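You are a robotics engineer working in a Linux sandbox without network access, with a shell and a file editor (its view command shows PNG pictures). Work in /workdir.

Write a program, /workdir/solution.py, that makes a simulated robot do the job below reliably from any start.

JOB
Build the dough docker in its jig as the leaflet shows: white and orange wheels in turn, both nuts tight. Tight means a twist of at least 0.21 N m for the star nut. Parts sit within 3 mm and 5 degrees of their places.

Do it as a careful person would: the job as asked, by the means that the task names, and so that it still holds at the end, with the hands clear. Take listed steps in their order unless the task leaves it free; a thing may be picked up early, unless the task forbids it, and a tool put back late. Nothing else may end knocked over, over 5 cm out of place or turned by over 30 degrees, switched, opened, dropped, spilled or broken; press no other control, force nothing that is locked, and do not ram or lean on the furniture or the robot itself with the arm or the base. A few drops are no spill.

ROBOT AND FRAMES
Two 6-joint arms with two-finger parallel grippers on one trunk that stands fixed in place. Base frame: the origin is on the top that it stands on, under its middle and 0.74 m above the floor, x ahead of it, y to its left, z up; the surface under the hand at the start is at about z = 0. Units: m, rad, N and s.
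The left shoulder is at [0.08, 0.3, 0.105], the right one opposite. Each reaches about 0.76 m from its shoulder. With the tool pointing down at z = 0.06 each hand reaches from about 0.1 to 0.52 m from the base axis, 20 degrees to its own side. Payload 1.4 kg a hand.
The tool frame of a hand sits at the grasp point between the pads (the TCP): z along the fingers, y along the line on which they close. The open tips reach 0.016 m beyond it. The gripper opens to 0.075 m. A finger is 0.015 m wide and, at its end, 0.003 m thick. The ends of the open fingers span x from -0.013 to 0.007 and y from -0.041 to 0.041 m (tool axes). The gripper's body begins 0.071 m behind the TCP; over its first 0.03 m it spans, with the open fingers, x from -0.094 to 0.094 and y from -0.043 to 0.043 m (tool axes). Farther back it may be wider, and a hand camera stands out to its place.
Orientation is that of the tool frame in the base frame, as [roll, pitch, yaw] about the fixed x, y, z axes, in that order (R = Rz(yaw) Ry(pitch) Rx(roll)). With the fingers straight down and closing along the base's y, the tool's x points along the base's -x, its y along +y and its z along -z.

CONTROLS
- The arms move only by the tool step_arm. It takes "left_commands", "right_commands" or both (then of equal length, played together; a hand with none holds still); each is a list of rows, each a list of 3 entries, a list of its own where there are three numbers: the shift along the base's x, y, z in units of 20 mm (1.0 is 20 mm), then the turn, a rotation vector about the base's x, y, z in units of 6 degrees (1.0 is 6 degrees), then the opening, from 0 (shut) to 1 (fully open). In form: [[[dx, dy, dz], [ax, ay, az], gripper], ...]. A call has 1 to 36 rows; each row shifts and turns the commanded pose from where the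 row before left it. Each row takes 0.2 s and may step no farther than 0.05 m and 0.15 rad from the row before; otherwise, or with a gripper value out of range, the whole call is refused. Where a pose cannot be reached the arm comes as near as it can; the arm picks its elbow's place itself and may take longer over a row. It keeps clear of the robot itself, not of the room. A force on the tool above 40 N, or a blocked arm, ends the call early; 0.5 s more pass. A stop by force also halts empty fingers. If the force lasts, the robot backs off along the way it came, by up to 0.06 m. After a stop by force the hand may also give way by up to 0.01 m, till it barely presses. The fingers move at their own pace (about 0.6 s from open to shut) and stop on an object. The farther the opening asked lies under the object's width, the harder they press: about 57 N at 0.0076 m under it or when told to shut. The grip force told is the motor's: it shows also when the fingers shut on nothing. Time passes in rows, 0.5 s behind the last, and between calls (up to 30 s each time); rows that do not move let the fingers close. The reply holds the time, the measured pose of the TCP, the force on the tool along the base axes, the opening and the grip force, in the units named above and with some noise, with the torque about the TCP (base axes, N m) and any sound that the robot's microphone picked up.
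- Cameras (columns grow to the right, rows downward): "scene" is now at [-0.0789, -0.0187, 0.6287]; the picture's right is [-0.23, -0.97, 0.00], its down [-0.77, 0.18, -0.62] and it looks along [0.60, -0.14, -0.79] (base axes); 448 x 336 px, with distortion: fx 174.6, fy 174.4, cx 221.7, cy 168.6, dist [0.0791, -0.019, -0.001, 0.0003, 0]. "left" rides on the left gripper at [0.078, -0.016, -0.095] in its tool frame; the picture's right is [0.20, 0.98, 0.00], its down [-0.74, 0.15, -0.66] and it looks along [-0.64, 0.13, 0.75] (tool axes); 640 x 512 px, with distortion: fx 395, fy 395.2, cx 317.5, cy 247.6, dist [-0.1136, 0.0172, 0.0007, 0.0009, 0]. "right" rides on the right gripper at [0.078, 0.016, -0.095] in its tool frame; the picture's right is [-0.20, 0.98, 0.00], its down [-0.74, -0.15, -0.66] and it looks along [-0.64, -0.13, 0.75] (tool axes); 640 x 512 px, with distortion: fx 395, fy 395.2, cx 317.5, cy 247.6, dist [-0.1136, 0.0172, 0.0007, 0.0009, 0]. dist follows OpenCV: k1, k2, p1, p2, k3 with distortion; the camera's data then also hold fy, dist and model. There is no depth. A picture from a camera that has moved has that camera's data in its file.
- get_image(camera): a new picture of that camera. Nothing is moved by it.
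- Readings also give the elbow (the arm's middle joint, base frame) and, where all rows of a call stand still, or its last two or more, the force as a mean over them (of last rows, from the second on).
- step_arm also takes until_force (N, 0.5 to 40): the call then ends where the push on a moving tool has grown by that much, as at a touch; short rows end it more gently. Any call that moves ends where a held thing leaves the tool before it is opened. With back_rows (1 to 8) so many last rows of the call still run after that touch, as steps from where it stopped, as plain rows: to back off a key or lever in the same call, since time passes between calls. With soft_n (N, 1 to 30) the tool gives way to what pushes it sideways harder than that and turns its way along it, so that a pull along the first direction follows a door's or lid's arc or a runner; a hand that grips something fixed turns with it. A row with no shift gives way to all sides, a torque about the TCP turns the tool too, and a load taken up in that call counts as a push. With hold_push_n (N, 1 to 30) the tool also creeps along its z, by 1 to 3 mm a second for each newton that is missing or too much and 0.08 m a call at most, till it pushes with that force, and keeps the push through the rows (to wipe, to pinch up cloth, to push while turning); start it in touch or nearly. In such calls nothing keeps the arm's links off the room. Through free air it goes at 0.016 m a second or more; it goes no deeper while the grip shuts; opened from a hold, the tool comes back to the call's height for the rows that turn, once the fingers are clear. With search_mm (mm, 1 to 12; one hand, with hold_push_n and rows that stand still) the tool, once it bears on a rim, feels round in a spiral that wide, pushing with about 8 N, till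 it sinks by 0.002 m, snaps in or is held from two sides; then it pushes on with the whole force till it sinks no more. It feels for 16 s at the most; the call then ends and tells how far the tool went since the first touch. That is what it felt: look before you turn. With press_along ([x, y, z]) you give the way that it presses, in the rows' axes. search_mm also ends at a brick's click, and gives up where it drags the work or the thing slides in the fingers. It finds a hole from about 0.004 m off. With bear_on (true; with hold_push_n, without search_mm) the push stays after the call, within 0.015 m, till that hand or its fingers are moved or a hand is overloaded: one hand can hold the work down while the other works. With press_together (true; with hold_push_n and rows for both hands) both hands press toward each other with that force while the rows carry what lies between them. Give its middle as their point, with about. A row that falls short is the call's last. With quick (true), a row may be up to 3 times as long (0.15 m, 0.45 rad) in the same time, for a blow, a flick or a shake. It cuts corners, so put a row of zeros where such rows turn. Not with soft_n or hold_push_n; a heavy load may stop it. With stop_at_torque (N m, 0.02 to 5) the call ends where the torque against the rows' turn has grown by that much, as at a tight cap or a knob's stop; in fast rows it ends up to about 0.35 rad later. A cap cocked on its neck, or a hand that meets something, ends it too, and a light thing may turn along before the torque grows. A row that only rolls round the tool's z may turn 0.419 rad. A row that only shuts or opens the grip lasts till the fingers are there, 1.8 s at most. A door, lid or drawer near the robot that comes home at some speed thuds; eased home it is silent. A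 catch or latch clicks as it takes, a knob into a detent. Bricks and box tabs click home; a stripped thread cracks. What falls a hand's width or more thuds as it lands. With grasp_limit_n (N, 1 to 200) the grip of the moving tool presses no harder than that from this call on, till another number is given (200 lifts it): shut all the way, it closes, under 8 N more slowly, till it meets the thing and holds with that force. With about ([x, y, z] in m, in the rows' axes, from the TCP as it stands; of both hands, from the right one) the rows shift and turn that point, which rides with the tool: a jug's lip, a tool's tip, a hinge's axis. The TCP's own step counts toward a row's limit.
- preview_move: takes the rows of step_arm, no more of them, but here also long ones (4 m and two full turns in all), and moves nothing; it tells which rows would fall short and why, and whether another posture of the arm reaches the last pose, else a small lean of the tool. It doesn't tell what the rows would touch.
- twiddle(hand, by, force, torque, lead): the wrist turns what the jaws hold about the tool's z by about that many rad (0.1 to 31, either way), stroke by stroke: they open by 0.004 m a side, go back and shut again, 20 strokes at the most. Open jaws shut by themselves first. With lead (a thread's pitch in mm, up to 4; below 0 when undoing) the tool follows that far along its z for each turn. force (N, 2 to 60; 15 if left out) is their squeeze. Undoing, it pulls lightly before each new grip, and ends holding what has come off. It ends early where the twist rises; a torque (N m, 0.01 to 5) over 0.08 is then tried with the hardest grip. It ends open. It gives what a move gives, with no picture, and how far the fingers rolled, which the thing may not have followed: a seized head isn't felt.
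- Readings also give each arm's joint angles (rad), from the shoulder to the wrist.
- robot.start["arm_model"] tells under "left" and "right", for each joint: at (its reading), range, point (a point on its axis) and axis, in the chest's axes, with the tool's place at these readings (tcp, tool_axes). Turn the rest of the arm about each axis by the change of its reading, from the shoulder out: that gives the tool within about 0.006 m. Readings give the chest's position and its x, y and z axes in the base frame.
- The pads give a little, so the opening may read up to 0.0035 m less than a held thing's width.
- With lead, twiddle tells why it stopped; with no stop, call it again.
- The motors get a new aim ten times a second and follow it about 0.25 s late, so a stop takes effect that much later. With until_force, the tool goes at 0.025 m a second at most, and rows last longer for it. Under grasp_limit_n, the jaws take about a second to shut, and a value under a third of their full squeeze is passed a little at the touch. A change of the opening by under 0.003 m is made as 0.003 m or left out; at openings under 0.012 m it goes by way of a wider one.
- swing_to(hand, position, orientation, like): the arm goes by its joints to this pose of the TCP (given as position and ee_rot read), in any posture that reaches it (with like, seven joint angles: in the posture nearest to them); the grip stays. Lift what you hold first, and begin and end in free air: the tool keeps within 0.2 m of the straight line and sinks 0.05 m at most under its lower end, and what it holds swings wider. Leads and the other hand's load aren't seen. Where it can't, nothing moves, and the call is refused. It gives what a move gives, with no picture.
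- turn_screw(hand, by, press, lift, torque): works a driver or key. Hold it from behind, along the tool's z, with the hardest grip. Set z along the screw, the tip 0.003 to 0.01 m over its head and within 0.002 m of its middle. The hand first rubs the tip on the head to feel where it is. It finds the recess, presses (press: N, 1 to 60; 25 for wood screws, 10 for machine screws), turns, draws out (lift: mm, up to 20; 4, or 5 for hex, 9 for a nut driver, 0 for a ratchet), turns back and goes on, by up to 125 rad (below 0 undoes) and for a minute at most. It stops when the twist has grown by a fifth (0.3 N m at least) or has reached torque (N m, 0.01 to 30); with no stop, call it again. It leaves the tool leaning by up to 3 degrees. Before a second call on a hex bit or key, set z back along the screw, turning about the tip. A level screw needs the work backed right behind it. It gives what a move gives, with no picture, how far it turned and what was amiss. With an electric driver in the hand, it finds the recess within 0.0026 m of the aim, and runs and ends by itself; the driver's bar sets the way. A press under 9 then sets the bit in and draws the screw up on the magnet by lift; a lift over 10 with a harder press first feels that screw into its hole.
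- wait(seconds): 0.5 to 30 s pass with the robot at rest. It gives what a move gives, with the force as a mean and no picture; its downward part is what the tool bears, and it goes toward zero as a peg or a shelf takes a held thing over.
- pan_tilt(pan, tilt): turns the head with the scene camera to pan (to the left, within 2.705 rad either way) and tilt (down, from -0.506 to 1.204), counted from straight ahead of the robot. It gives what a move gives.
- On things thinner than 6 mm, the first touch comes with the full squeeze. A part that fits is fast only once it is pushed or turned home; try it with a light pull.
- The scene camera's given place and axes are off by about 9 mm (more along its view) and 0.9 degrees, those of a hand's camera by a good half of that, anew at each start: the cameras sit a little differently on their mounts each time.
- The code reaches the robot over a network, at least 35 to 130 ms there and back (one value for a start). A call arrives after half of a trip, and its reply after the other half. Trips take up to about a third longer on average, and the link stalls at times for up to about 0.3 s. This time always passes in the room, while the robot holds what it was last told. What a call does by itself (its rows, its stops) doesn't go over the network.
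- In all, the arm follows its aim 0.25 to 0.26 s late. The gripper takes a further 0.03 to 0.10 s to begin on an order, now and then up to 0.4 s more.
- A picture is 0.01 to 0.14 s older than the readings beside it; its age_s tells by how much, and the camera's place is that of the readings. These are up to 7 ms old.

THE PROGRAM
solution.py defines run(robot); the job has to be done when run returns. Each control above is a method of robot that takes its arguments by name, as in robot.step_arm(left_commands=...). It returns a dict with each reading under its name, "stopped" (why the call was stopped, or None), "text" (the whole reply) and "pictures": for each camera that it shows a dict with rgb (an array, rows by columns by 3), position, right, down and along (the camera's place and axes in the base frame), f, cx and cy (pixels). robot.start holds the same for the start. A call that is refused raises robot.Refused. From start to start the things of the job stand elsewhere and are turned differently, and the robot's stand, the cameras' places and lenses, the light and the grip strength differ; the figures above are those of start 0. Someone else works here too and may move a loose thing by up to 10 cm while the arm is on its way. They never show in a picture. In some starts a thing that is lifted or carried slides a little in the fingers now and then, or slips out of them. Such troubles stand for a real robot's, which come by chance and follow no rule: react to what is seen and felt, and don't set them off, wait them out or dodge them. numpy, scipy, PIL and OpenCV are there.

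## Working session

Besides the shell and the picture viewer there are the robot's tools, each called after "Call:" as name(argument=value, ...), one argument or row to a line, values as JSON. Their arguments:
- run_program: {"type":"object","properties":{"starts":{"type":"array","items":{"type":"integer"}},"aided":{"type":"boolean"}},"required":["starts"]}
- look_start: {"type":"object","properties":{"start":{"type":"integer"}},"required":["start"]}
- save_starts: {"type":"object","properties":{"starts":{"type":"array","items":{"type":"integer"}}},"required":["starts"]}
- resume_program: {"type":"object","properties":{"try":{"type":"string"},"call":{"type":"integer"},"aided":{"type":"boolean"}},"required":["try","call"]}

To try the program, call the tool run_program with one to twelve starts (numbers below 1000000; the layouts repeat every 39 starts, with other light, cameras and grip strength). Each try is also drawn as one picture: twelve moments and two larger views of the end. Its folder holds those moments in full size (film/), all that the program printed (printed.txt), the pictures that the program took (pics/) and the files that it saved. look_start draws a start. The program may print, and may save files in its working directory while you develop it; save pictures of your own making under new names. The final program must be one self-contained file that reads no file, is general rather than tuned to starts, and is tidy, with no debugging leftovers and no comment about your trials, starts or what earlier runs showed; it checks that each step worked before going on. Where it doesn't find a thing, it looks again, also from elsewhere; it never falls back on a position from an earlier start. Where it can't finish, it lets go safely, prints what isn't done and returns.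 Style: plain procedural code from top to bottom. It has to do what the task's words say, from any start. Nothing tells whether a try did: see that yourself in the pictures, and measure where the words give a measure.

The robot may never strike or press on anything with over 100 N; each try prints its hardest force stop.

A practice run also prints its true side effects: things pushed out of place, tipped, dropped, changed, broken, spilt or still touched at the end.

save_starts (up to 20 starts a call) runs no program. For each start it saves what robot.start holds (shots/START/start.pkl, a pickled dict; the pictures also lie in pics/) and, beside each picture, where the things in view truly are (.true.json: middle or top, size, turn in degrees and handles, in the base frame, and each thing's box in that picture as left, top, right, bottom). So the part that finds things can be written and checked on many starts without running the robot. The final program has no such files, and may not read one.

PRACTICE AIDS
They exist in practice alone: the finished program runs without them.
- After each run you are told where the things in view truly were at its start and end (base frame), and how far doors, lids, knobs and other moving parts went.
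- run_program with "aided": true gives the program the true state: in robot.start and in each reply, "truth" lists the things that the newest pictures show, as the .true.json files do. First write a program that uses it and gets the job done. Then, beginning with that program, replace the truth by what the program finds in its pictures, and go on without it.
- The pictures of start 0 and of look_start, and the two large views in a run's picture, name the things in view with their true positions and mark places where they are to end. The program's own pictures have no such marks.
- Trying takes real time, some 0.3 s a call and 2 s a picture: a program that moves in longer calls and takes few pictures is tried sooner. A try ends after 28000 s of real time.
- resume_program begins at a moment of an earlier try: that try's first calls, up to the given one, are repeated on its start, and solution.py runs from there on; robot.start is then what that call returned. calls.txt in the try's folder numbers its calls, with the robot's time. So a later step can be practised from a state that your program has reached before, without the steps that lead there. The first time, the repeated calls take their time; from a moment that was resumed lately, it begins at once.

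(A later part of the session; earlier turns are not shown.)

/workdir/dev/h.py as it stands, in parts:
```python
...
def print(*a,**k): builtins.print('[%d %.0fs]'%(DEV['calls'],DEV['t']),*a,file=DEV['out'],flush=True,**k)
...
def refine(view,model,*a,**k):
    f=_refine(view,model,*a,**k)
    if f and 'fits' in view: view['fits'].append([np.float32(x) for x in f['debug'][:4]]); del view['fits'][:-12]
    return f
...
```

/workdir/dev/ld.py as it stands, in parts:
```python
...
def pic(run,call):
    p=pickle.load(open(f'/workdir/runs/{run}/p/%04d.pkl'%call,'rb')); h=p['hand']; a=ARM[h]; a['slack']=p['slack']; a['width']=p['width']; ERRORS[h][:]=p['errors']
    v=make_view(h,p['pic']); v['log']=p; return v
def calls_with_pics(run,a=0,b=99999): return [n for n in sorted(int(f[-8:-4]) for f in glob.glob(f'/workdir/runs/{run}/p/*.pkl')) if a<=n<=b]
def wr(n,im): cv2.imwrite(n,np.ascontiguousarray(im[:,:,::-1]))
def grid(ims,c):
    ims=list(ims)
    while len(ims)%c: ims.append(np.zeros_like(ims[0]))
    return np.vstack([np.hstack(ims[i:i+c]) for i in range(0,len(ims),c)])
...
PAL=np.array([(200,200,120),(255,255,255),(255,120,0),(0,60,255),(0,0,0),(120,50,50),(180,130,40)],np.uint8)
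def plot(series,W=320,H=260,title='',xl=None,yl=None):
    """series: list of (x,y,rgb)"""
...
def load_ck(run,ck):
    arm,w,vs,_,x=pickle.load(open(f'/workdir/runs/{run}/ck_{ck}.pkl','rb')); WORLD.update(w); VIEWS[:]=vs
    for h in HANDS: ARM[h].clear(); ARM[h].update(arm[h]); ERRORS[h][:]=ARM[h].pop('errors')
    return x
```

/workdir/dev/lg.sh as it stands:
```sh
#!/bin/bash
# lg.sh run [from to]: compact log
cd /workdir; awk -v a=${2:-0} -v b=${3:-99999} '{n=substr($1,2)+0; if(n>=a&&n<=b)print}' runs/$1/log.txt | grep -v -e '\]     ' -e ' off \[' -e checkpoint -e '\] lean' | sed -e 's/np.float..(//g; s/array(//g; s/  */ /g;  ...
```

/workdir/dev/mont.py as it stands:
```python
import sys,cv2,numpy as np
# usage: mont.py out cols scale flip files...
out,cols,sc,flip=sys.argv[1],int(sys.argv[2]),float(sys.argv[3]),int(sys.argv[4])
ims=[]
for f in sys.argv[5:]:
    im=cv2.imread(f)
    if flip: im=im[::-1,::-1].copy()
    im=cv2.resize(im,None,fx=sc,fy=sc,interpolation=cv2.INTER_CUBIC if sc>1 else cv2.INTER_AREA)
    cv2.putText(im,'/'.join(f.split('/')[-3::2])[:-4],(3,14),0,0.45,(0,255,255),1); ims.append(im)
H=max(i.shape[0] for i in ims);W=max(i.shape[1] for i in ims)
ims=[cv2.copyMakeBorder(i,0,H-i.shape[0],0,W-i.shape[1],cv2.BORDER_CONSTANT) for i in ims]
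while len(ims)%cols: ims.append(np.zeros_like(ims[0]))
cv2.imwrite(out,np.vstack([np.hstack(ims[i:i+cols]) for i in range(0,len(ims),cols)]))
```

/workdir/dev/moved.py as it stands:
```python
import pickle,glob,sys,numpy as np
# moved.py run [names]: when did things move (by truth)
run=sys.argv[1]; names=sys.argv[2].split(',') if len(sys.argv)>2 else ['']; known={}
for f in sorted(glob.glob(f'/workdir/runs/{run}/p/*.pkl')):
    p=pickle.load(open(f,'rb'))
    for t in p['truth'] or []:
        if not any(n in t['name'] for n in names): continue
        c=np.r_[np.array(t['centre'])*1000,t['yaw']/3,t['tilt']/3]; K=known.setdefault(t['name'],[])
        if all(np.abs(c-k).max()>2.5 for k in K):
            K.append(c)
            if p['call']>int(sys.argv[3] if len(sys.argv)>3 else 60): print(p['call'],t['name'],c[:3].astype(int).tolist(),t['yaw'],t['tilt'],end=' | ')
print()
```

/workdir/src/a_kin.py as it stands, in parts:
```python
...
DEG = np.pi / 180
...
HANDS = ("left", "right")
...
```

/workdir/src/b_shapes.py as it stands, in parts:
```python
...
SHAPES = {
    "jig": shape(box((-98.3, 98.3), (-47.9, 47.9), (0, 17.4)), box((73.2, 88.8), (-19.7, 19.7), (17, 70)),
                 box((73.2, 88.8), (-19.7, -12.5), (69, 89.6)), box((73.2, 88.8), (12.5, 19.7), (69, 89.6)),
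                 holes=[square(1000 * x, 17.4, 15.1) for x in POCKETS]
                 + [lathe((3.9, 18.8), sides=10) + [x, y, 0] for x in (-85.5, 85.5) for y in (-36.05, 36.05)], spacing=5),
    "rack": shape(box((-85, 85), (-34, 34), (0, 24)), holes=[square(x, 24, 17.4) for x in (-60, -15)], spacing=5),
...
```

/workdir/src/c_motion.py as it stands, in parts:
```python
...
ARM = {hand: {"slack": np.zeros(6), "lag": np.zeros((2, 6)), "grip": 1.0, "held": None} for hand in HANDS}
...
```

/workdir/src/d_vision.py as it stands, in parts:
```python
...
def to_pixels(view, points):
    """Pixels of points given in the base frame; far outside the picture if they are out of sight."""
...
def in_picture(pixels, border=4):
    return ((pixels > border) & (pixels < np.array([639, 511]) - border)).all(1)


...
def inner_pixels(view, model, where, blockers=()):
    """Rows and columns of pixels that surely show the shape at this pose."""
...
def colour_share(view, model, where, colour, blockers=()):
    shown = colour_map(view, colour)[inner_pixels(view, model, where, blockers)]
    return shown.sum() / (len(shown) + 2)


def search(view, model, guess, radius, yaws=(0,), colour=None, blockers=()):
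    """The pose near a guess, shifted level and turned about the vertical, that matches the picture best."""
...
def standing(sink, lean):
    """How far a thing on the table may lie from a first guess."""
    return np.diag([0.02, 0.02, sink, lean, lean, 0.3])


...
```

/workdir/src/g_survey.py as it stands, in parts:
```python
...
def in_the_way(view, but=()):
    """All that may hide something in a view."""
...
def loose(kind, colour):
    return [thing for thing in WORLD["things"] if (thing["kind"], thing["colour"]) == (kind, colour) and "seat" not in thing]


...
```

```bash
cd /workdir && cat > dev/t62.py <<'E'
exec(open('/workdir/dev/ld.py').read())
ims=[]
for run,ck,calls in (('026_start107',454,(450,454,492)),):
    load_ck(run,ck); print(ARM['left']['table'])
    for c in calls:
        v=pic(run,c); print(c,ARM['left']['table']); ims+=[v['rgb'][::-1,::-1],PAL[v['colours']][::-1,::-1]]
        t=loose('nut','black')[0]
        w=search(v,SHAPES['nut'],t['pose'],.012,np.arange(-12,13,4)*DEG,'black',in_the_way(v,[t]))
        if w is not None:
            f=refine(v,SHAPES['nut'],w,w,standing(.0015,.008),in_the_way(v,[t]),3.4); print(f['score'],colour_share(v,SHAPES['nut'],f['pose'],'black',in_the_way(v,[t])),np.bincount(v['colours'][inner_pixels(v,SHAPES['nut'],f['pose'])]),np.median(v['rgb'][inner_pixels(v,SHAPES['nut'],f['pose'])],0))
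wr('/tmp/m.png',cv2.resize(grid(ims[2:],2),None,fx=.8,fy=.8))
E
python3 dev/t62.py
```

```text
[0.17 0.32 3.91]
450 [0.15 0.37 5.03]
454 [0.17 0.32 3.91]
0.95625037 0.08421053 [24 61  0  0  8] [39. 39. 36.]
492 [0.16 0.31 3.85]
0.9532681 0.08163265 [27 61  0  0  8] [44. 43. 39.]
```

View /tmp/m.png

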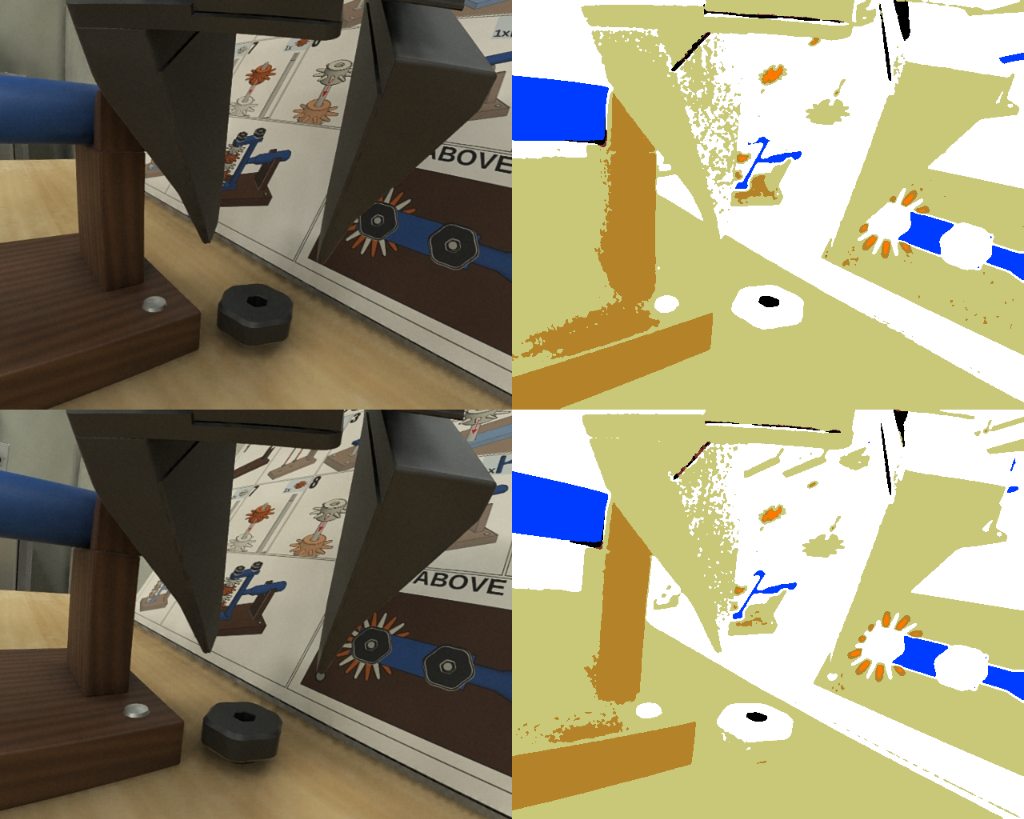

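```bash
cd /workdir && cat > dev/t63.py <<'E'
exec(open('/workdir/dev/ld.py').read())
P=[]
for run in ('026_start107','026_start84','026_start99','026_start94'):
    S=[]; 
    for h in HANDS: ARM[h].pop('table',None)
    for c in calls_with_pics(run,0,620)[::2]:
        v=pic(run,c); rgb=np.float32(v['rgb'])+3
        x,y=np.meshgrid(np.arange(.1,.5,.01),np.arange(-.3,.6,.01)); px=to_pixels(v,np.c_[x.ravel(),y.ravel(),0*x.ravel()]); px=px[in_picture(px)].astype(int)
        s=np.log(rgb[px[:,1],px[:,0]]); ok=(s[:,0]-s[:,2]>.3)&(s[:,1]-s[:,2]>.2)&(s[:,1]-s[:,2]<.7)
        S.append((c,ARM[v['hand']]['table'][2],np.percentile(s[ok,1],75) if ok.sum()>30 else np.nan,np.log(np.percentile(rgb[...,1],98)),np.log(rgb.mean())))
    S=np.array(S); P.append(plot([(S[:,0],S[:,1],(255,0,0)),(S[:,0],S[:,2],(0,0,255)),(S[:,0],S[:,4],(0,160,0))],520,300,run,yl=(3.6,5.5)))
wr('/tmp/m.png',grid(P,2))
E
python3 dev/t63.py
```

```text
(no output)
```

View /tmp/m.png

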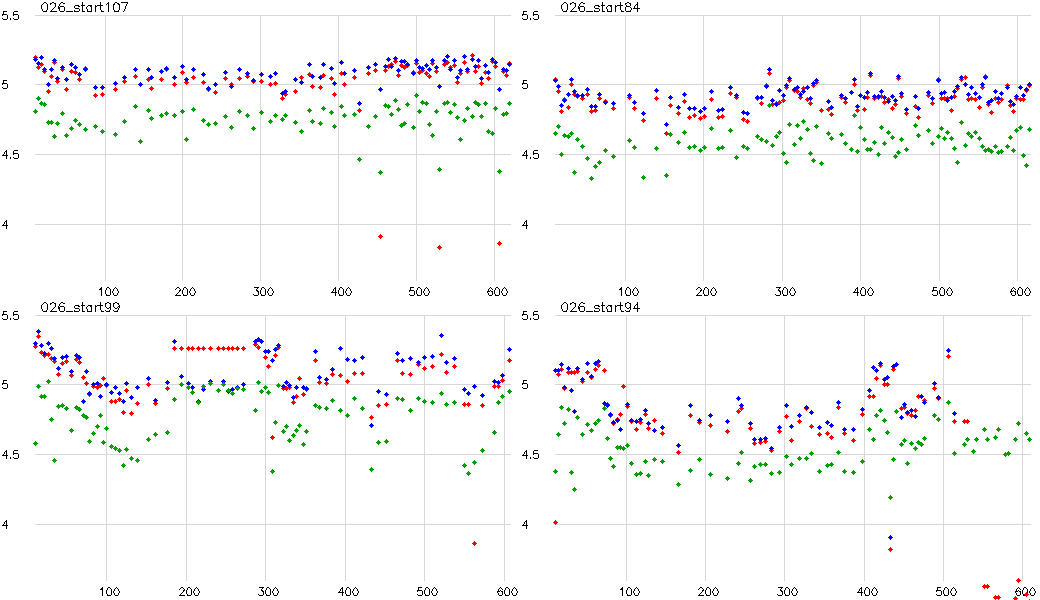

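```bash
cd /workdir && W=150 dev/lg.sh 026_start51 80 175; grep "lean" runs/026_start51/log.txt | head; python3 dev/moved.py 026_start51 "long bolt" 2>&1 | head -20
```

```text
[80] STEP bolt None 0 cost 0.7 left (-15.0), 16.0))
[83] located bolt (0.77, [0.02, -0.01, 0.45, -0.55, 0.33, -0.]))
[86] at grip [0.68 0.42 -0.03 0.17 0.57 -0.04]
[89] in hand 0.50 0.54 [4.89 0.45 -7.91 0.14 -0.83 2.71]
[92] in hand 0.77 0.79 [-5.06 0.34 7.96 0.17 1. -2.03]
[92] pocket 0.86 [0.14 -1.01 0.13 0. 0. 0.]
[94] over [-2.22 2.44 11.08] [0.71 -0.71 0.]
[95] touch [-2.77 2.25 8.72] [2.3 1.1 2.6 -0.02 0.1 -0.06]
[96] pushed 0.8 [0.34 -0.66 5.78] [-4.3 1.2 -1.2 0.04 0.09 -0.06]
[97] pushed 1.4 [0.06 -0.97 4.2] [2. 1.9 1.7 0.07 0.13 -0.02]
[98] bolt in [-0.62 -0.15 0.99 -0.39 0.06 -0.03] [3.5 -0.3 2.6 0. 0.09 0.08]
[102] inspect bolt 1 [0. 1.44 -0.8]
[105] inspect bolt 2 [-1.01 0.71 -1.38]
[105] STEP bolt None 0 cost 0.7 left (-31.0), 16.0))
[109] located bolt (0.63, [0.03, 0.06, 0.18, -0.74, 0.44, 0.]))
[114] at grip [0.4 0.23 -0.4 -0.06 0.45 0.18]
[117] in hand 0.58 0.58 [0.29 1.25 0.64 0.96 0.12 -1.66]
[120] in hand 0.69 0.69 [-0.33 0.07 0.38 0.12 0.44 -0.89]
[120] pocket 0.73 [0.27 1.34 -0.09 0. 0. 0.]
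[121] over [-2.27 2.22 11.12] [0.71 -0.71 0.]
[122] touch [-1.75 1.99 9.38] [3.4 2.3 2.9 -0.02 0.07 -0.07]
[123] pushed 0.8 [0.91 -1.01 6.22] [-3.4 -2.2 -1.4 -0.11 0.09 -0.02]
[124] pushed 1.4 [0.94 -0.94 5.66] [1.7 -1. 2. -0.13 0.18 -0.03]
[125] pushed 2.0 [0.97 -1.19 3.94] [1.7 -0.8 2. -0.16 0.19 -0.03]
[126] bolt in [-0.34 0.08 1.6 -0.03 0.19 -0.28] [1.6 1.2 4. -0.07 0.1 -0.06]
[130] inspect bolt 1 [0.08 0.85 -0.77]
[133] inspect bolt 2 [0.07 0.12 -1.56]
[133] STEP side arm blue 0 cost 4.6 left (-0.0), 24.0))
[137] located side arm (0.85, [2.89, -0.67, 0.58, -0.14, -0.34, 0.25]))
[143] at grip [-1.52 0.92 0. 0.15 -0.18 -0.02]
[146] in hand 0.79 0.79 [0.55 0.32 -0.56 -0.12 -0.43 0.45]
[149] in hand 0.90 0.90 [0.22 0.07 -0.2 0.02 0.51 0.06]
[151] in hand 0.88 0.88 [-0.07 -0. -0.01 -0.01 -0.09 -0.02]
[151] tips 0.02 [1, 1] [0.36 -0.5 0.36 0.26 -0.76 0.58]
[154] over [-0.01 -0.57 2.65 -0.44 0.05 -0.19] ('true along/across', [-1.51, 0.95]), 'z', 0.6))
[155] entered [4.56 0.8 -0.58 0.33 -1.98 -0.01] [1. 0.8 4.6 0.02 0.09 -0.06]
[158] in hand 0.82 0.82 [0.15 0.01 -0.11 0.04 -0.09 -0.06]
[160] in hand 0.79 0.79 [0. 0.01 0.03 0.04 0.02 0.03]
[160] tips 0.02 [1, 1] [0.62 -0.9 0.01 0.78 -0.25 0.02]
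[166] over [-0.12 0.87 3.27 0.5 -0.15 -0.08] ('true along/across', [-1.48, 0.04]), 'z', 0.1))
[167] entered [5.52 1.17 -2.1 0.3 -1.94 0.03] [2.1 0.3 3.8 0.07 -0.02 0.03]
[170] in hand 0.73 0.73 [0.03 -0.01 -0.03 0.02 -0.11 -0.09]
[172] in hand 0.76 0.76 [-0.23 -0.05 0.11 0.02 0.03 -0.04]
[172] tips 0.02 [1, 1] [6.44 0.24 0.08 2.77 -0.26 0.05]
[105 247s] lean 2 [-1.01  0.69 -1.33]
[133 317s] lean 2 [ 0.54  0.91 -1.69]
[133 317s] lean 2 [ 0.06  0.11 -1.49]
89 long bolt [219, 162, 112] -99.0 0 | 92 long bolt [370, 327, 108] -93.0 9 | 102 long bolt [370, 330, 85] -89.0 0 | 117 long bolt [175, 168, 113] -100.0 1 | 120 long bolt [319, 335, 98] 0.0 8 | 130 long bolt [315, 330, 85] 1.0 0 | 182 long bolt [321, 330, 85] 0.0 5 | 194 long bolt [326, 330, 85] 0.0 9 | 
```

```bash
cd /workdir && W=150 dev/lg.sh 026_start51 175 260 | grep -v "in hand"; python3 dev/mont.py /tmp/m.png 2 0.7 0 runs/026_start51/v_0{151,172,184,196}.jpg
```

```text
[178] over [-0.52 0.95 3.11 -0.38 0.14 -0.02] ('true along/across', [4.49, 0.99]), 'z', 0.9))
[179] entered [7.15 1.28 -0.06 0.17 -2.26 -0.01] [2.1 1.1 3.8 -0.03 -0.03 -0.06]
[184] tips 0.02 [1, 1] [7.22 -0.14 0.1 -0.98 -0.03 -0.02]
[190] over [0.48 0.78 2.69 -0.42 0. -0.11] ('true along/across', [2.51, 0.98]), 'z', 0.0))
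[191] entered [7.74 0.44 0.91 0.22 -2.57 -0.11] [2.1 1.9 3.8 -0.05 0.1 -0.02]
[198] tips -0.02 [0, 1] [0. 0. 0. -2.21 0.15 -0.04]
[203] over [-0.11 0.47 3.18 0.34 0.43 0.07] ('true along/across', [-0.01, 2.03]), 'z', 0.5))
[204] entered [2.6 0.46 -1.06 0.25 -1.41 -0.27] [1.4 -1.1 5.1 -0.01 0.04 0.02]
[211] tips -0.02 [0, 1] [0. 0. 0. 1.2 -0.03 0.02]
[214] over [-0.06 -0.02 1.83 0.26 0.44 -0.05] ('true along/across', [0.97, -2.98]), 'z', 0.5))
[215] entered [1.99 -0.18 -0.5 0.02 -1.23 -0.14] [1.1 -0.8 4.2 0. 0.05 0.1]
[220] tips 0.02 [1, 1] [-18.83 4.32 -0.2 0.28 0.03 0.]
[225] over [-0.18 0.22 3.19 0.02 0.21 -0.05] ('true along/across', [-5.13, 1.65]), 'z', -0.8))
[226] entered [-0.33 -0.14 -0.58 0.13 -0.76 -0.07] [-0.2 1.1 5.7 -0.03 0.05 -0.04]
[231] tips 0.02 [1, 1] [7.02 -5.13 0.09 0.53 -0.64 0.01]
[234] over [0. -0.3 3.86 -0.04 0.31 -0.2] ('true along/across', [-8.01, -0.99]), 'z', 0.8))
[235] entered [3.19 0.35 -0.45 0.11 -1.08 -0.01] [1. 1. 3.6 -0.02 0.03 -0.05]
[240] look around
```

View /tmp/m.png

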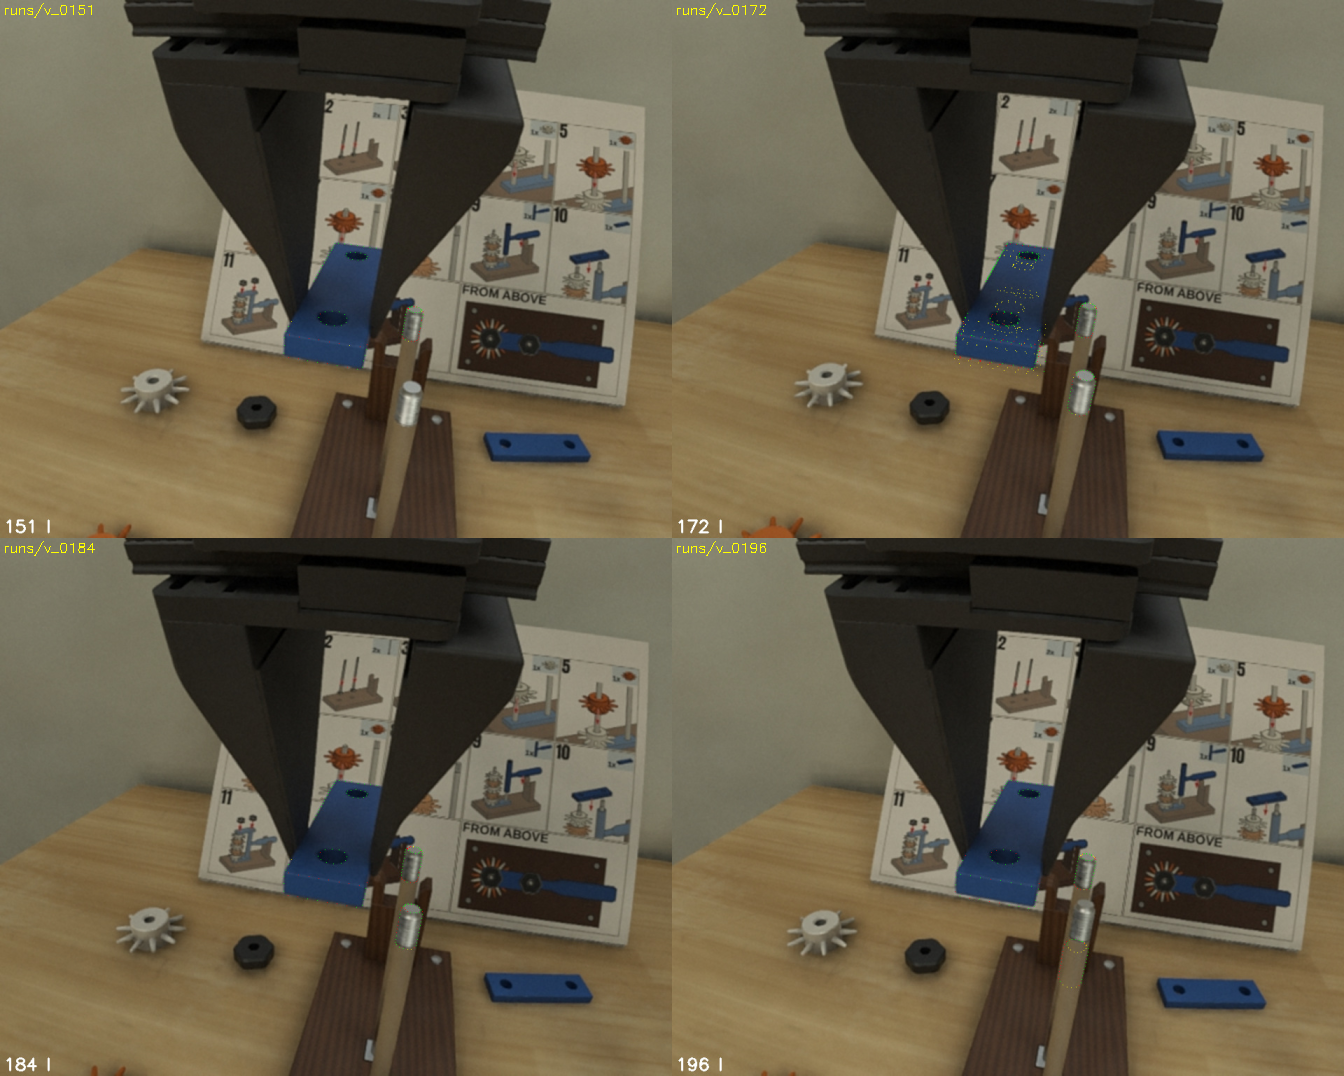

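```bash
cd /workdir && cat > dev/t64.py <<'E'
import re,sys,glob,numpy as np
np.set_printoptions(precision=1,suppress=True,linewidth=200)
R=[]
num=lambda s:[float(x) for x in re.findall(r'-?\d+\.\d*(?:e-?\d+)?',s.replace('float64','').replace('float32',''))]
for f in sorted(glob.glob('runs/%s_*/log.txt'%sys.argv[1])):
    L=open(f).read().split('\n'); n=0; sa=0
    for i,l in enumerate(L):
        if 'STEP' in l: kind=l.split()[3]; n=0
        if '] over' in l:
            v=num(l.split('] over')[1]); e=num(L[i+1].split('entered')[1]) if 'entered' in L[i+1] else [np.nan]*3
            if len(v)==9 and len(e)>3: R.append((f.split('start')[1][:-8],l.split()[0][1:],kind,n,v[:3],v[6:],e[:3]))
            n+=1
for k in ('side','wheel','handle','nut'):
    S=[r for r in R if r[2]==k and r[3]==0]; A=np.array([r[5] for r in S]); ok=np.array([r[6][2]<-2.7 for r in S]); good=np.abs(A[:,:2]).max(1)<4
    print(k,len(S),'ok',ok.sum(),'true mean',A[good].mean(0),'sd',A[good].std(0),'read xy rms',np.sqrt((np.array([r[4][:2] for r in S])**2).mean()).round(2))
    for r in S:
        if k=='side' or r[6][2]>=-2.7: print('   ',r[0],r[1],np.array(r[4]),np.array(r[5]),np.array(r[6]))
E
python3 dev/t64.py 026
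```

```text
side 23 ok 10 true mean [-0.6  0.3  1.6] sd [1.3 1.1 3.3] read xy rms 0.65
    107 166 [0.1 0.4 3.5] [ 0.5 -1.   1. ] [ 0.1  0.2 -6.5]
    107 373 [ 2.5 -0.3  2.8] [2.5 0.  0.5] [ 0.1  0.1 -2.4]
    113 203 [-0.2 -0.3  3. ] [9.  0.1 2.7] [6.2 0.2 0.6]
    113 351 [0.3 0.4 3. ] [9.9 2.3 0.7] [2.9 1.2 0.5]
    113 509 [0.1 0.3 3.2] [10.   0.9  0.8] [-2.6  0.8  2. ]
    115 194 [-0.   0.1  3.9] [-1.5 -0.   1.3] [-0.2  0.5 -7.9]
    115 409 [-0.3 -0.2  2.4] [-0.5  0.   0.5] [-0.8 -0.6 -7.8]
    51 154 [-0.  -0.6  2.6] [-1.5  0.9  0.6] [ 4.6  0.8 -0.6]
    51 298 [ 0.2 -0.1  3.4] [-6.  -0.1  0.6] [ 0.8  0.1 -0.4]
    51 447 [-0.1  0.7  3.1] [-5.2 -1.4  0.5] [ 0.  -0.3 -3. ]
    51 598 [0.2 0.1 3.4] [-8.5 -0.3  1.4] [ 1.4 -0.2 -0. ]
    51 752 [-0.2 -0.2  3.5] [-6.5 -0.7 -0.7] [-0.1 -0.3 -0.2]
    53 147 [ 0.2 -0.9  3.4] [-0.5  2.1  1.6] [ 0.1 -0.3 -4.9]
    53 360 [0.3 0.2 2.9] [0.5 0.  1.1] [ 0.8  0.2 -7.3]
    80 162 [-0.4 -0.1  3.3] [-1.5 -1.   0.4] [-0.5 -0.5 -7.2]
    80 389 [ 0.5 -0.   2.8] [-0.5 -0.  -0.3] [-0.2 -0.6 -6.4]
    84 163 [0.3 0.6 3.2] [-1.5  1.   1. ] [ 4.1  0.4 -2. ]
    84 1271 [-0.2  0.4  3.2] [-0.5  1.  -0.1] [-1.   0.5 -7.9]
    91 143 [-0.2 -0.   2.3] [-2.5 -0.1  1.3] [ 4.7  2.6 -1.8]
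    94 269 [1.9 2.1 6.6] [0.5 3.  0.7] [ 1.4  1.9 -0.4]
    99 199 [ 0.4 -0.3  3.1] [-0.5  0.  14.4] [-1.8  4.   1.7]
    99 372 [-0.1  0.3  3.2] [-2.5 -1.9  1.5] [-1.9  1.7  1.7]
    99 597 [ 0.6 -0.3  2.9] [ 0.5 -0.   0.7] [ 0.3 -0.1 -7.5]
wheel 44 ok 42 true mean [0.5 0.1 0.3] sd [1.1 0.9 0.5] read xy rms 0.79
    84 934 [-1.  -3.9  3.8] [ 1.9 -3.1 -0.4] [ 3.4 -3.6  0.6]
    84 1086 [-0.9  2.3  3.1] [ 2.1  1.1 -0.1] [0.9 8.  0.9]
handle 8 ok 5 true mean [1.3 0.3 0.9] sd [2.2 1.4 1.4] read xy rms 1.36
    80 344 [-4.  -0.5  0.4] [-3.7 -0.8  0.1] [ 4.7  1.1 -0.7]
    84 1132 [1.4 1.2 8.9] [3.5 1.9 0.8] [ 7.1  1.4 -0.7]
    94 534 [0.3 0.2 3.3] [1.9 0.2 3.6] [ 1.9  1.8 -1. ]
nut 10 ok 8 true mean [ 0.2 -0.3  0.8] sd [1.6 0.6 0.5] read xy rms 0.8
    84 1303 [ 2.3 -1.4  4.8] [ 3.1 -0.7  0.1] [ 2.1 -2.  -0. ]
    99 629 [0.1 0.6 3.3] [1.4 0.4 1.1] [ 0.1 -0.1 -0.7]
```

```bash
cd /workdir && cat > dev/t65.py <<'E'
import re,sys,glob,numpy as np
np.set_printoptions(precision=2,suppress=True,linewidth=200)
num=lambda s:[float(x) for x in re.findall(r'-?\d+\.\d*(?:e-?\d+)?',s.replace('float64','').replace('float32',''))]
D={}
for f in sorted(glob.glob('runs/%s_*/log.txt'%sys.argv[1])):
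    n=0
    for l in open(f):
        m=re.search(r'\] located (\w+)',l)
        if m and 'None' not in l: kind=m[1]; D.setdefault(('loc',kind),[]).append(num(l.split('located')[1])); n=0
        if '] in hand' in l and 'False' not in l:
            n+=1
            if n<3: D.setdefault(('hand%d'%n,kind),[]).append(num(l.split('in hand')[1])[1:])
        m=re.search(r'\] inspect (\w+)',l)
        if m and 'None' not in l and m[1]!='bolt': D.setdefault(('insp',m[1]),[]).append(num(l.split('inspect')[1]))
        if '] lean' in l: D.setdefault(('lean',''),[]).append([0]+num(l.split('lean')[1])+[0,0,0])
for k in sorted(D):
    A=np.array(D[k]); print(k,len(A),'med',np.median(A,0)[:4],'mad',1.48*np.median(abs(A-np.median(A,0)),0)[1:6])
E
python3 dev/t65.py 026; W=150 dev/lg.sh 026_start84 225 350 | cut -c1-130
```

```text
('hand1', 'bolt') 22 med [ 0.64 -0.45  0.68  0.3 ] mad [1.43 1.5  1.04 0.83 0.58]
('hand1', 'handle') 8 med [ 0.86 -0.48  0.38 -0.14] mad [0.66 1.   0.47 0.64 0.29]
('hand1', 'nut') 13 med [0.89 0.51 0.24 0.01] mad [0.67 0.46 0.36 0.27 0.27]
('hand1', 'side') 25 med [ 0.83  0.58  0.01 -0.17] mad [0.86 0.3  0.58 0.15 0.53]
('hand1', 'wheel') 46 med [ 0.77 -0.21  0.1   0.1 ] mad [0.43 0.41 0.46 0.21 0.26]
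('hand2', 'bolt') 22 med [ 0.69 -0.09  0.04  0.21] mad [0.24 0.2  0.31 0.28 0.57]
('hand2', 'handle') 8 med [ 0.91 -0.04 -0.02 -0.04] mad [0.41 0.21 0.07 0.1  0.24]
('hand2', 'nut') 10 med [ 0.91 -0.1   0.06  0.06] mad [0.16 0.16 0.13 0.21 0.11]
('hand2', 'side') 23 med [ 0.83  0.05 -0.03  0.1 ] mad [0.67 0.15 0.46 0.18 0.33]
('hand2', 'wheel') 44 med [ 0.82 -0.07 -0.08  0.11] mad [0.14 0.18 0.16 0.14 0.13]
('insp', 'handle') 14 med [ 0.79 -0.23  0.46  1.19] mad [0.53 1.41 0.82 0.77 0.25]
('insp', 'nut') 20 med [ 0.94  0.12 -0.71 -0.58] mad [0.5  0.98 0.37 0.27 0.18]
('insp', 'side') 26 med [ 0.84 -0.17  0.51 -0.14] mad [0.59 1.12 2.06 0.6  1.07]
('insp', 'wheel') 80 med [ 0.83 -0.04  0.04  1.13] mad [1.   1.49 0.95 0.3  0.18]
('lean', '') 191 med [ 0.    0.3   0.   -0.25] mad [0.5  0.68 0.5  0.   0.  ]
('loc', 'bolt') 22 med [0.7  0.   0.   0.03] mad [0.03 0.04 0.3  0.53 0.63]
('loc', 'handle') 8 med [ 0.82 -1.71 -0.06 -0.86] mad [0.93 1.26 0.43 0.14 0.06]
('loc', 'nut') 14 med [ 0.95 -0.8  -0.65 -0.97] mad [0.76 1.29 0.38 0.05 0.05]
('loc', 'side') 28 med [ 0.86  0.16  0.12 -0.74] mad [1.21 0.81 0.73 0.05 0.18]
('loc', 'wheel') 46 med [ 0.78 -0.28 -0.38 -0.73] mad [0.86 0.86 0.7  0.14 0.12]
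[227] over [0.37 -0.21 3.78 -0.16 0.11 -0.23] ('true along/across', [1.48, -1.03]), 'z', 2.5))
[228] entered [-0.28 -0. -7.22 0.03 0.29 0.07] [1.5 0.8 1.5 -0.06 0.08 -0.08]
[229] entered [-0.3 0.56 -13.66 -0.28 0.04 -0.19] [2.9 0.2 1.1 0. 0.07 0.05]
[230] down [24.93 3.95 125.12 1.57 -10.85 -0.04] 0.07 [-4.8 0.2 21.5 -0.02 0.23 -0.03]
[234] inspect side arm (0.84, [3.48, 0.38, -0.14, -0.34, 0.1 , 0.73]))
[237] inspect side arm (0.76, [0.12, 3.19, -0.13, -0.38, 0.04, 0.69]))
[237] STEP wheel white 0 cost 2.5 left (71.0), 22.0))
[241] located wheel (0.72, [0.7 , -1.25, 0.23, -0.21, -0.28, 0.06]))
[245] at grip [-0.75 -0.13 0.48 -0.26 -0.02 -0.17]
[248] in hand 0.69 0.69 [-0.15 1.14 -0.3 0.11 0.23 0.26]
[251] in hand 0.85 0.85 [-0.08 -0.65 0.51 0.26 -0.03 -0.02]
[253] in hand 0.74 0.74 [0. -0.11 -0.03 -0.3 0.11 -0.04]
[255] in hand 0.80 0.80 [0.01 -0.05 0.07 -0. -0.24 -0.14]
[255] tips -0.02 [1] [2.38 -3.68 1.25]
[261] over [-0.26 -0.06 1.8 -0.24 -0.29 -0.15] ('true along/across', [-8.06, -2.99]), 'z', 0.2))
[262] entered [-0.16 -0.32 -6.97 -0.22 -0.08 -0.18] [2.5 -0.1 2.4 -0.05 0.06 -0.06]
[263] entered [0.18 -0.05 -11.81 0.45 -0.2 -0.22] [2.5 1.1 2.3 -0.04 0.04 -0.04]
[264] down [-1.04 -6.14 58.61 0.34 -0.76 -0.17] 0.05 [0.5 0. 1.3 -0.04 0.08 0.02]
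[268] inspect wheel None
[271] inspect wheel None
[273] inspect wheel None
[275] inspect wheel None
[275] look around
[311] found 13
[311] look around
[346] found 13
[346] STEP wheel white 1 cost 2.6 left (71.0), 27.0))
[350] located wheel (0.7, [-0.56, -0.33, -0.07, 0.12, -0.12, -0.14]))
```

```bash
cd /workdir && W=140 dev/lg.sh 026_start91 364 400;  W=140 dev/lg.sh 026_start94 509 620 | grep -v "^.....\s*in hand 0.[789]"; python3 dev/moved.py 026_start91 "long bolt" 364
```

```text
[364] inspect wheel (0.66, [1.01, -2.03, 1.29, 0.25, 0.02, -0.32]))
[364] STEP handle blue 0 cost 1.3 left (-0.0), 35.0))
[368] located handle (0.66, [-0.09, -2.84, 0.33, -0.12, 1. , 5.98]))
[372] at grip [-0.76 0.74 -0.13 -0.21 -0.17 0.]
[375] in hand 0.86 0.86 [-0.79 0.12 -0.56 -0.17 0.3 4.54]
[378] in hand 0.85 0.85 [0.08 0.11 -0.25 0.06 0.33 0.]
[380] in hand 0.86 0.86 [-0.16 -0.08 0.11 -0.08 0.27 0.13]
[382] in hand 0.83 0.83 [-3.5 -0.27 0.33 -0.2 2.51 -0.23]
[382] tips -0.02 [1] [-0.08 1.61 0.32]
[388] over [-0.67 0.46 2.39 -0.45 -0.29 0.03] ('true along/across', [0.23, -11.72]), 'z', 3.1))
[389] entered [-1.83 -1.27 -9.44 -0.62 0.44 -0.09] [1.1 3.2 1.7 -0.04 0.05 -0.08]
[390] entered [-2.06 -0.85 -15.96 -0.47 0.52 0.14] [1.9 1.8 2.1 -0.01 0.05 0.]
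[391] down [-3.32 -1.65 12.88 0.25 -0.34 -0.13] 0.0 [-8.1 -0.6 14.8 -0.25 0.23 0.]
[396] inspect handle None
[399] inspect handle None
[509] inspect wheel (0.75, [0.43, 1.27, 0.86, -0.22, -0.13, -0.56]))
[509] STEP handle blue 0 cost 1.5 right (14.0), 35.0))
[514] located handle (0.77, [-2.13, 1.87, -0.92, -0.22, 1.26, -0.24]))
[520] at grip [0.65 0.46 1.18 -0.1 -0.01 -0.09]
[530] tips -0.02 [0] [0. 0. 0.]
[534] over [0.27 0.18 3.3 -0.36 0.39 0.04] ('true along/across', [1.92, 0.24]), 'z', 3.6))
[535] entered [1.94 1.83 -1.01 0.45 -0.48 0.02] [2. 2.7 3.5 -0.06 0.1 0.]
[542] tips -0.02 [0] [0. 0. 0.]
[548] over [0.65 0.42 3.93 -0.07 0.43 -0.5] ('true along/across', [1.86, 0.01]), 'z', 4.7))
[549] entered [1.97 2.85 -0.34 0.84 -0.79 0.09] [1.3 1.8 3.7 -0.02 0.05 -0.06]
[556] tips -0.02 [0] [0. 0. 0.]
[561] over [0.11 0.07 2.63 0.01 0.44 -0.72] ('true along/across', [3.82, -0.19]), 'z', 5.1))
[562] entered [3. 3.43 -0.26 0.97 -0.98 0.07] [2. 2.6 3.7 -0.05 0.09 -0.06]
[569] tips -0.02 [0] [0. 0. 0.]
[574] over [-0.18 -0.12 3.28 -0.09 0.22 0.1] ('true along/across', [-1.31, -0.89]), 'z', 5.9))
[575] entered [3.49 3.49 -0.5 0.8 -1.13 -0.05] [2.5 1.1 3.6 -0.04 0.09 0.03]
[582] tips -0.02 [0] [0. 0. 0.]
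[587] over [-0.34 0.07 3.89 -0.21 0.45 0.21] ('true along/across', [1.49, 2.34]), 'z', 4.7))
[588] entered [1.74 1.26 -0.19 0.94 -1. 0.09] [2.7 1.6 3.4 -0.06 0.11 0.03]
[595] tips -0.02 [0] [0. 0. 0.]
[601] over [-0.71 0.07 1.6 -0.04 1.05 -0.] ('true along/across', [0.64, -2.21]), 'z', 6.5))
[602] entered [3.97 2.47 -0.49 0.82 -1.21 0.04] [1.9 1.4 4. 0.02 0.11 0.01]
[609] tips -0.02 [0] [0. 0. 0.]
[614] over [-0.12 0.23 3.45 0.03 0.23 -0.52] ('true along/across', [5.05, -0.66]), 'z', 7.1))
[615] entered [-0.47 0.92 -6.88 0.08 0.06 0.19] [2.2 2.7 2.8 -0.05 0.08 -0.07]
[616] entered [-0.73 0.08 -12.42 -0.09 0.14 0.14] [2.2 1.7 2. -0.05 0.11 0.04]
[617] down [1.52 1.06 0.9 0.06 -0.71 -0.24] 0.0 [0.4 0.3 1.4 -0.06 0.08 0.04]
396 long bolt [359, 430, 85] -90.0 9 | 
```

```bash
cd /workdir && python3 dev/mont.py /tmp/m.png 3 0.55 0 runs/026_start91/v_0{368,378,382}.jpg runs/026_start94/v_0{523,526,530}.jpg runs/026_start94/v_0{605,609,614}.jpg; grep "in hand" runs/026_start94/log.txt | awk '{n=substr($1,2)+0; if(n>515&&n<560)print}' | cut -c1-90
```

```text
[523 1216s] in hand 0.92 0.92 [-1.14 -0.86 -0.28 -0.36  0.68  0.05]
[526 1222s] in hand 0.92 0.92 [-3.04 -0.71  0.17 -0.54  2.27  0.16]
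[528 1224s] in hand 0.91 0.91 [ 1.15  0.14 -0.18  0.09 -0.76 -0.08]
[530 1228s] in hand 0.80 0.80 [-2.73 -0.28  0.4  -0.17  1.72  0.11]
[538 1240s] in hand 0.96 0.96 [ 1.36 -0.06 -0.22 -0.12 -0.22 -0.13]
[540 1242s] in hand 0.80 0.92 [ 4.28  0.81 -0.14  0.66 -3.26 -0.36]
[542 1246s] in hand 0.84 0.84 [-6.   -0.95  0.72 -0.64  4.05  0.39]
[552 1261s] in hand 0.98 0.98 [ 2.14 -0.03 -0.18 -0.08 -1.09 -0.13]
[554 1264s] in hand 0.97 0.97 [-0.1  -0.12 -0.04 -0.07 -0.08 -0.02]
[556 1267s] in hand 0.95 0.95 [-3.14 -0.11  0.4  -0.07  1.76  0.1 ]
```

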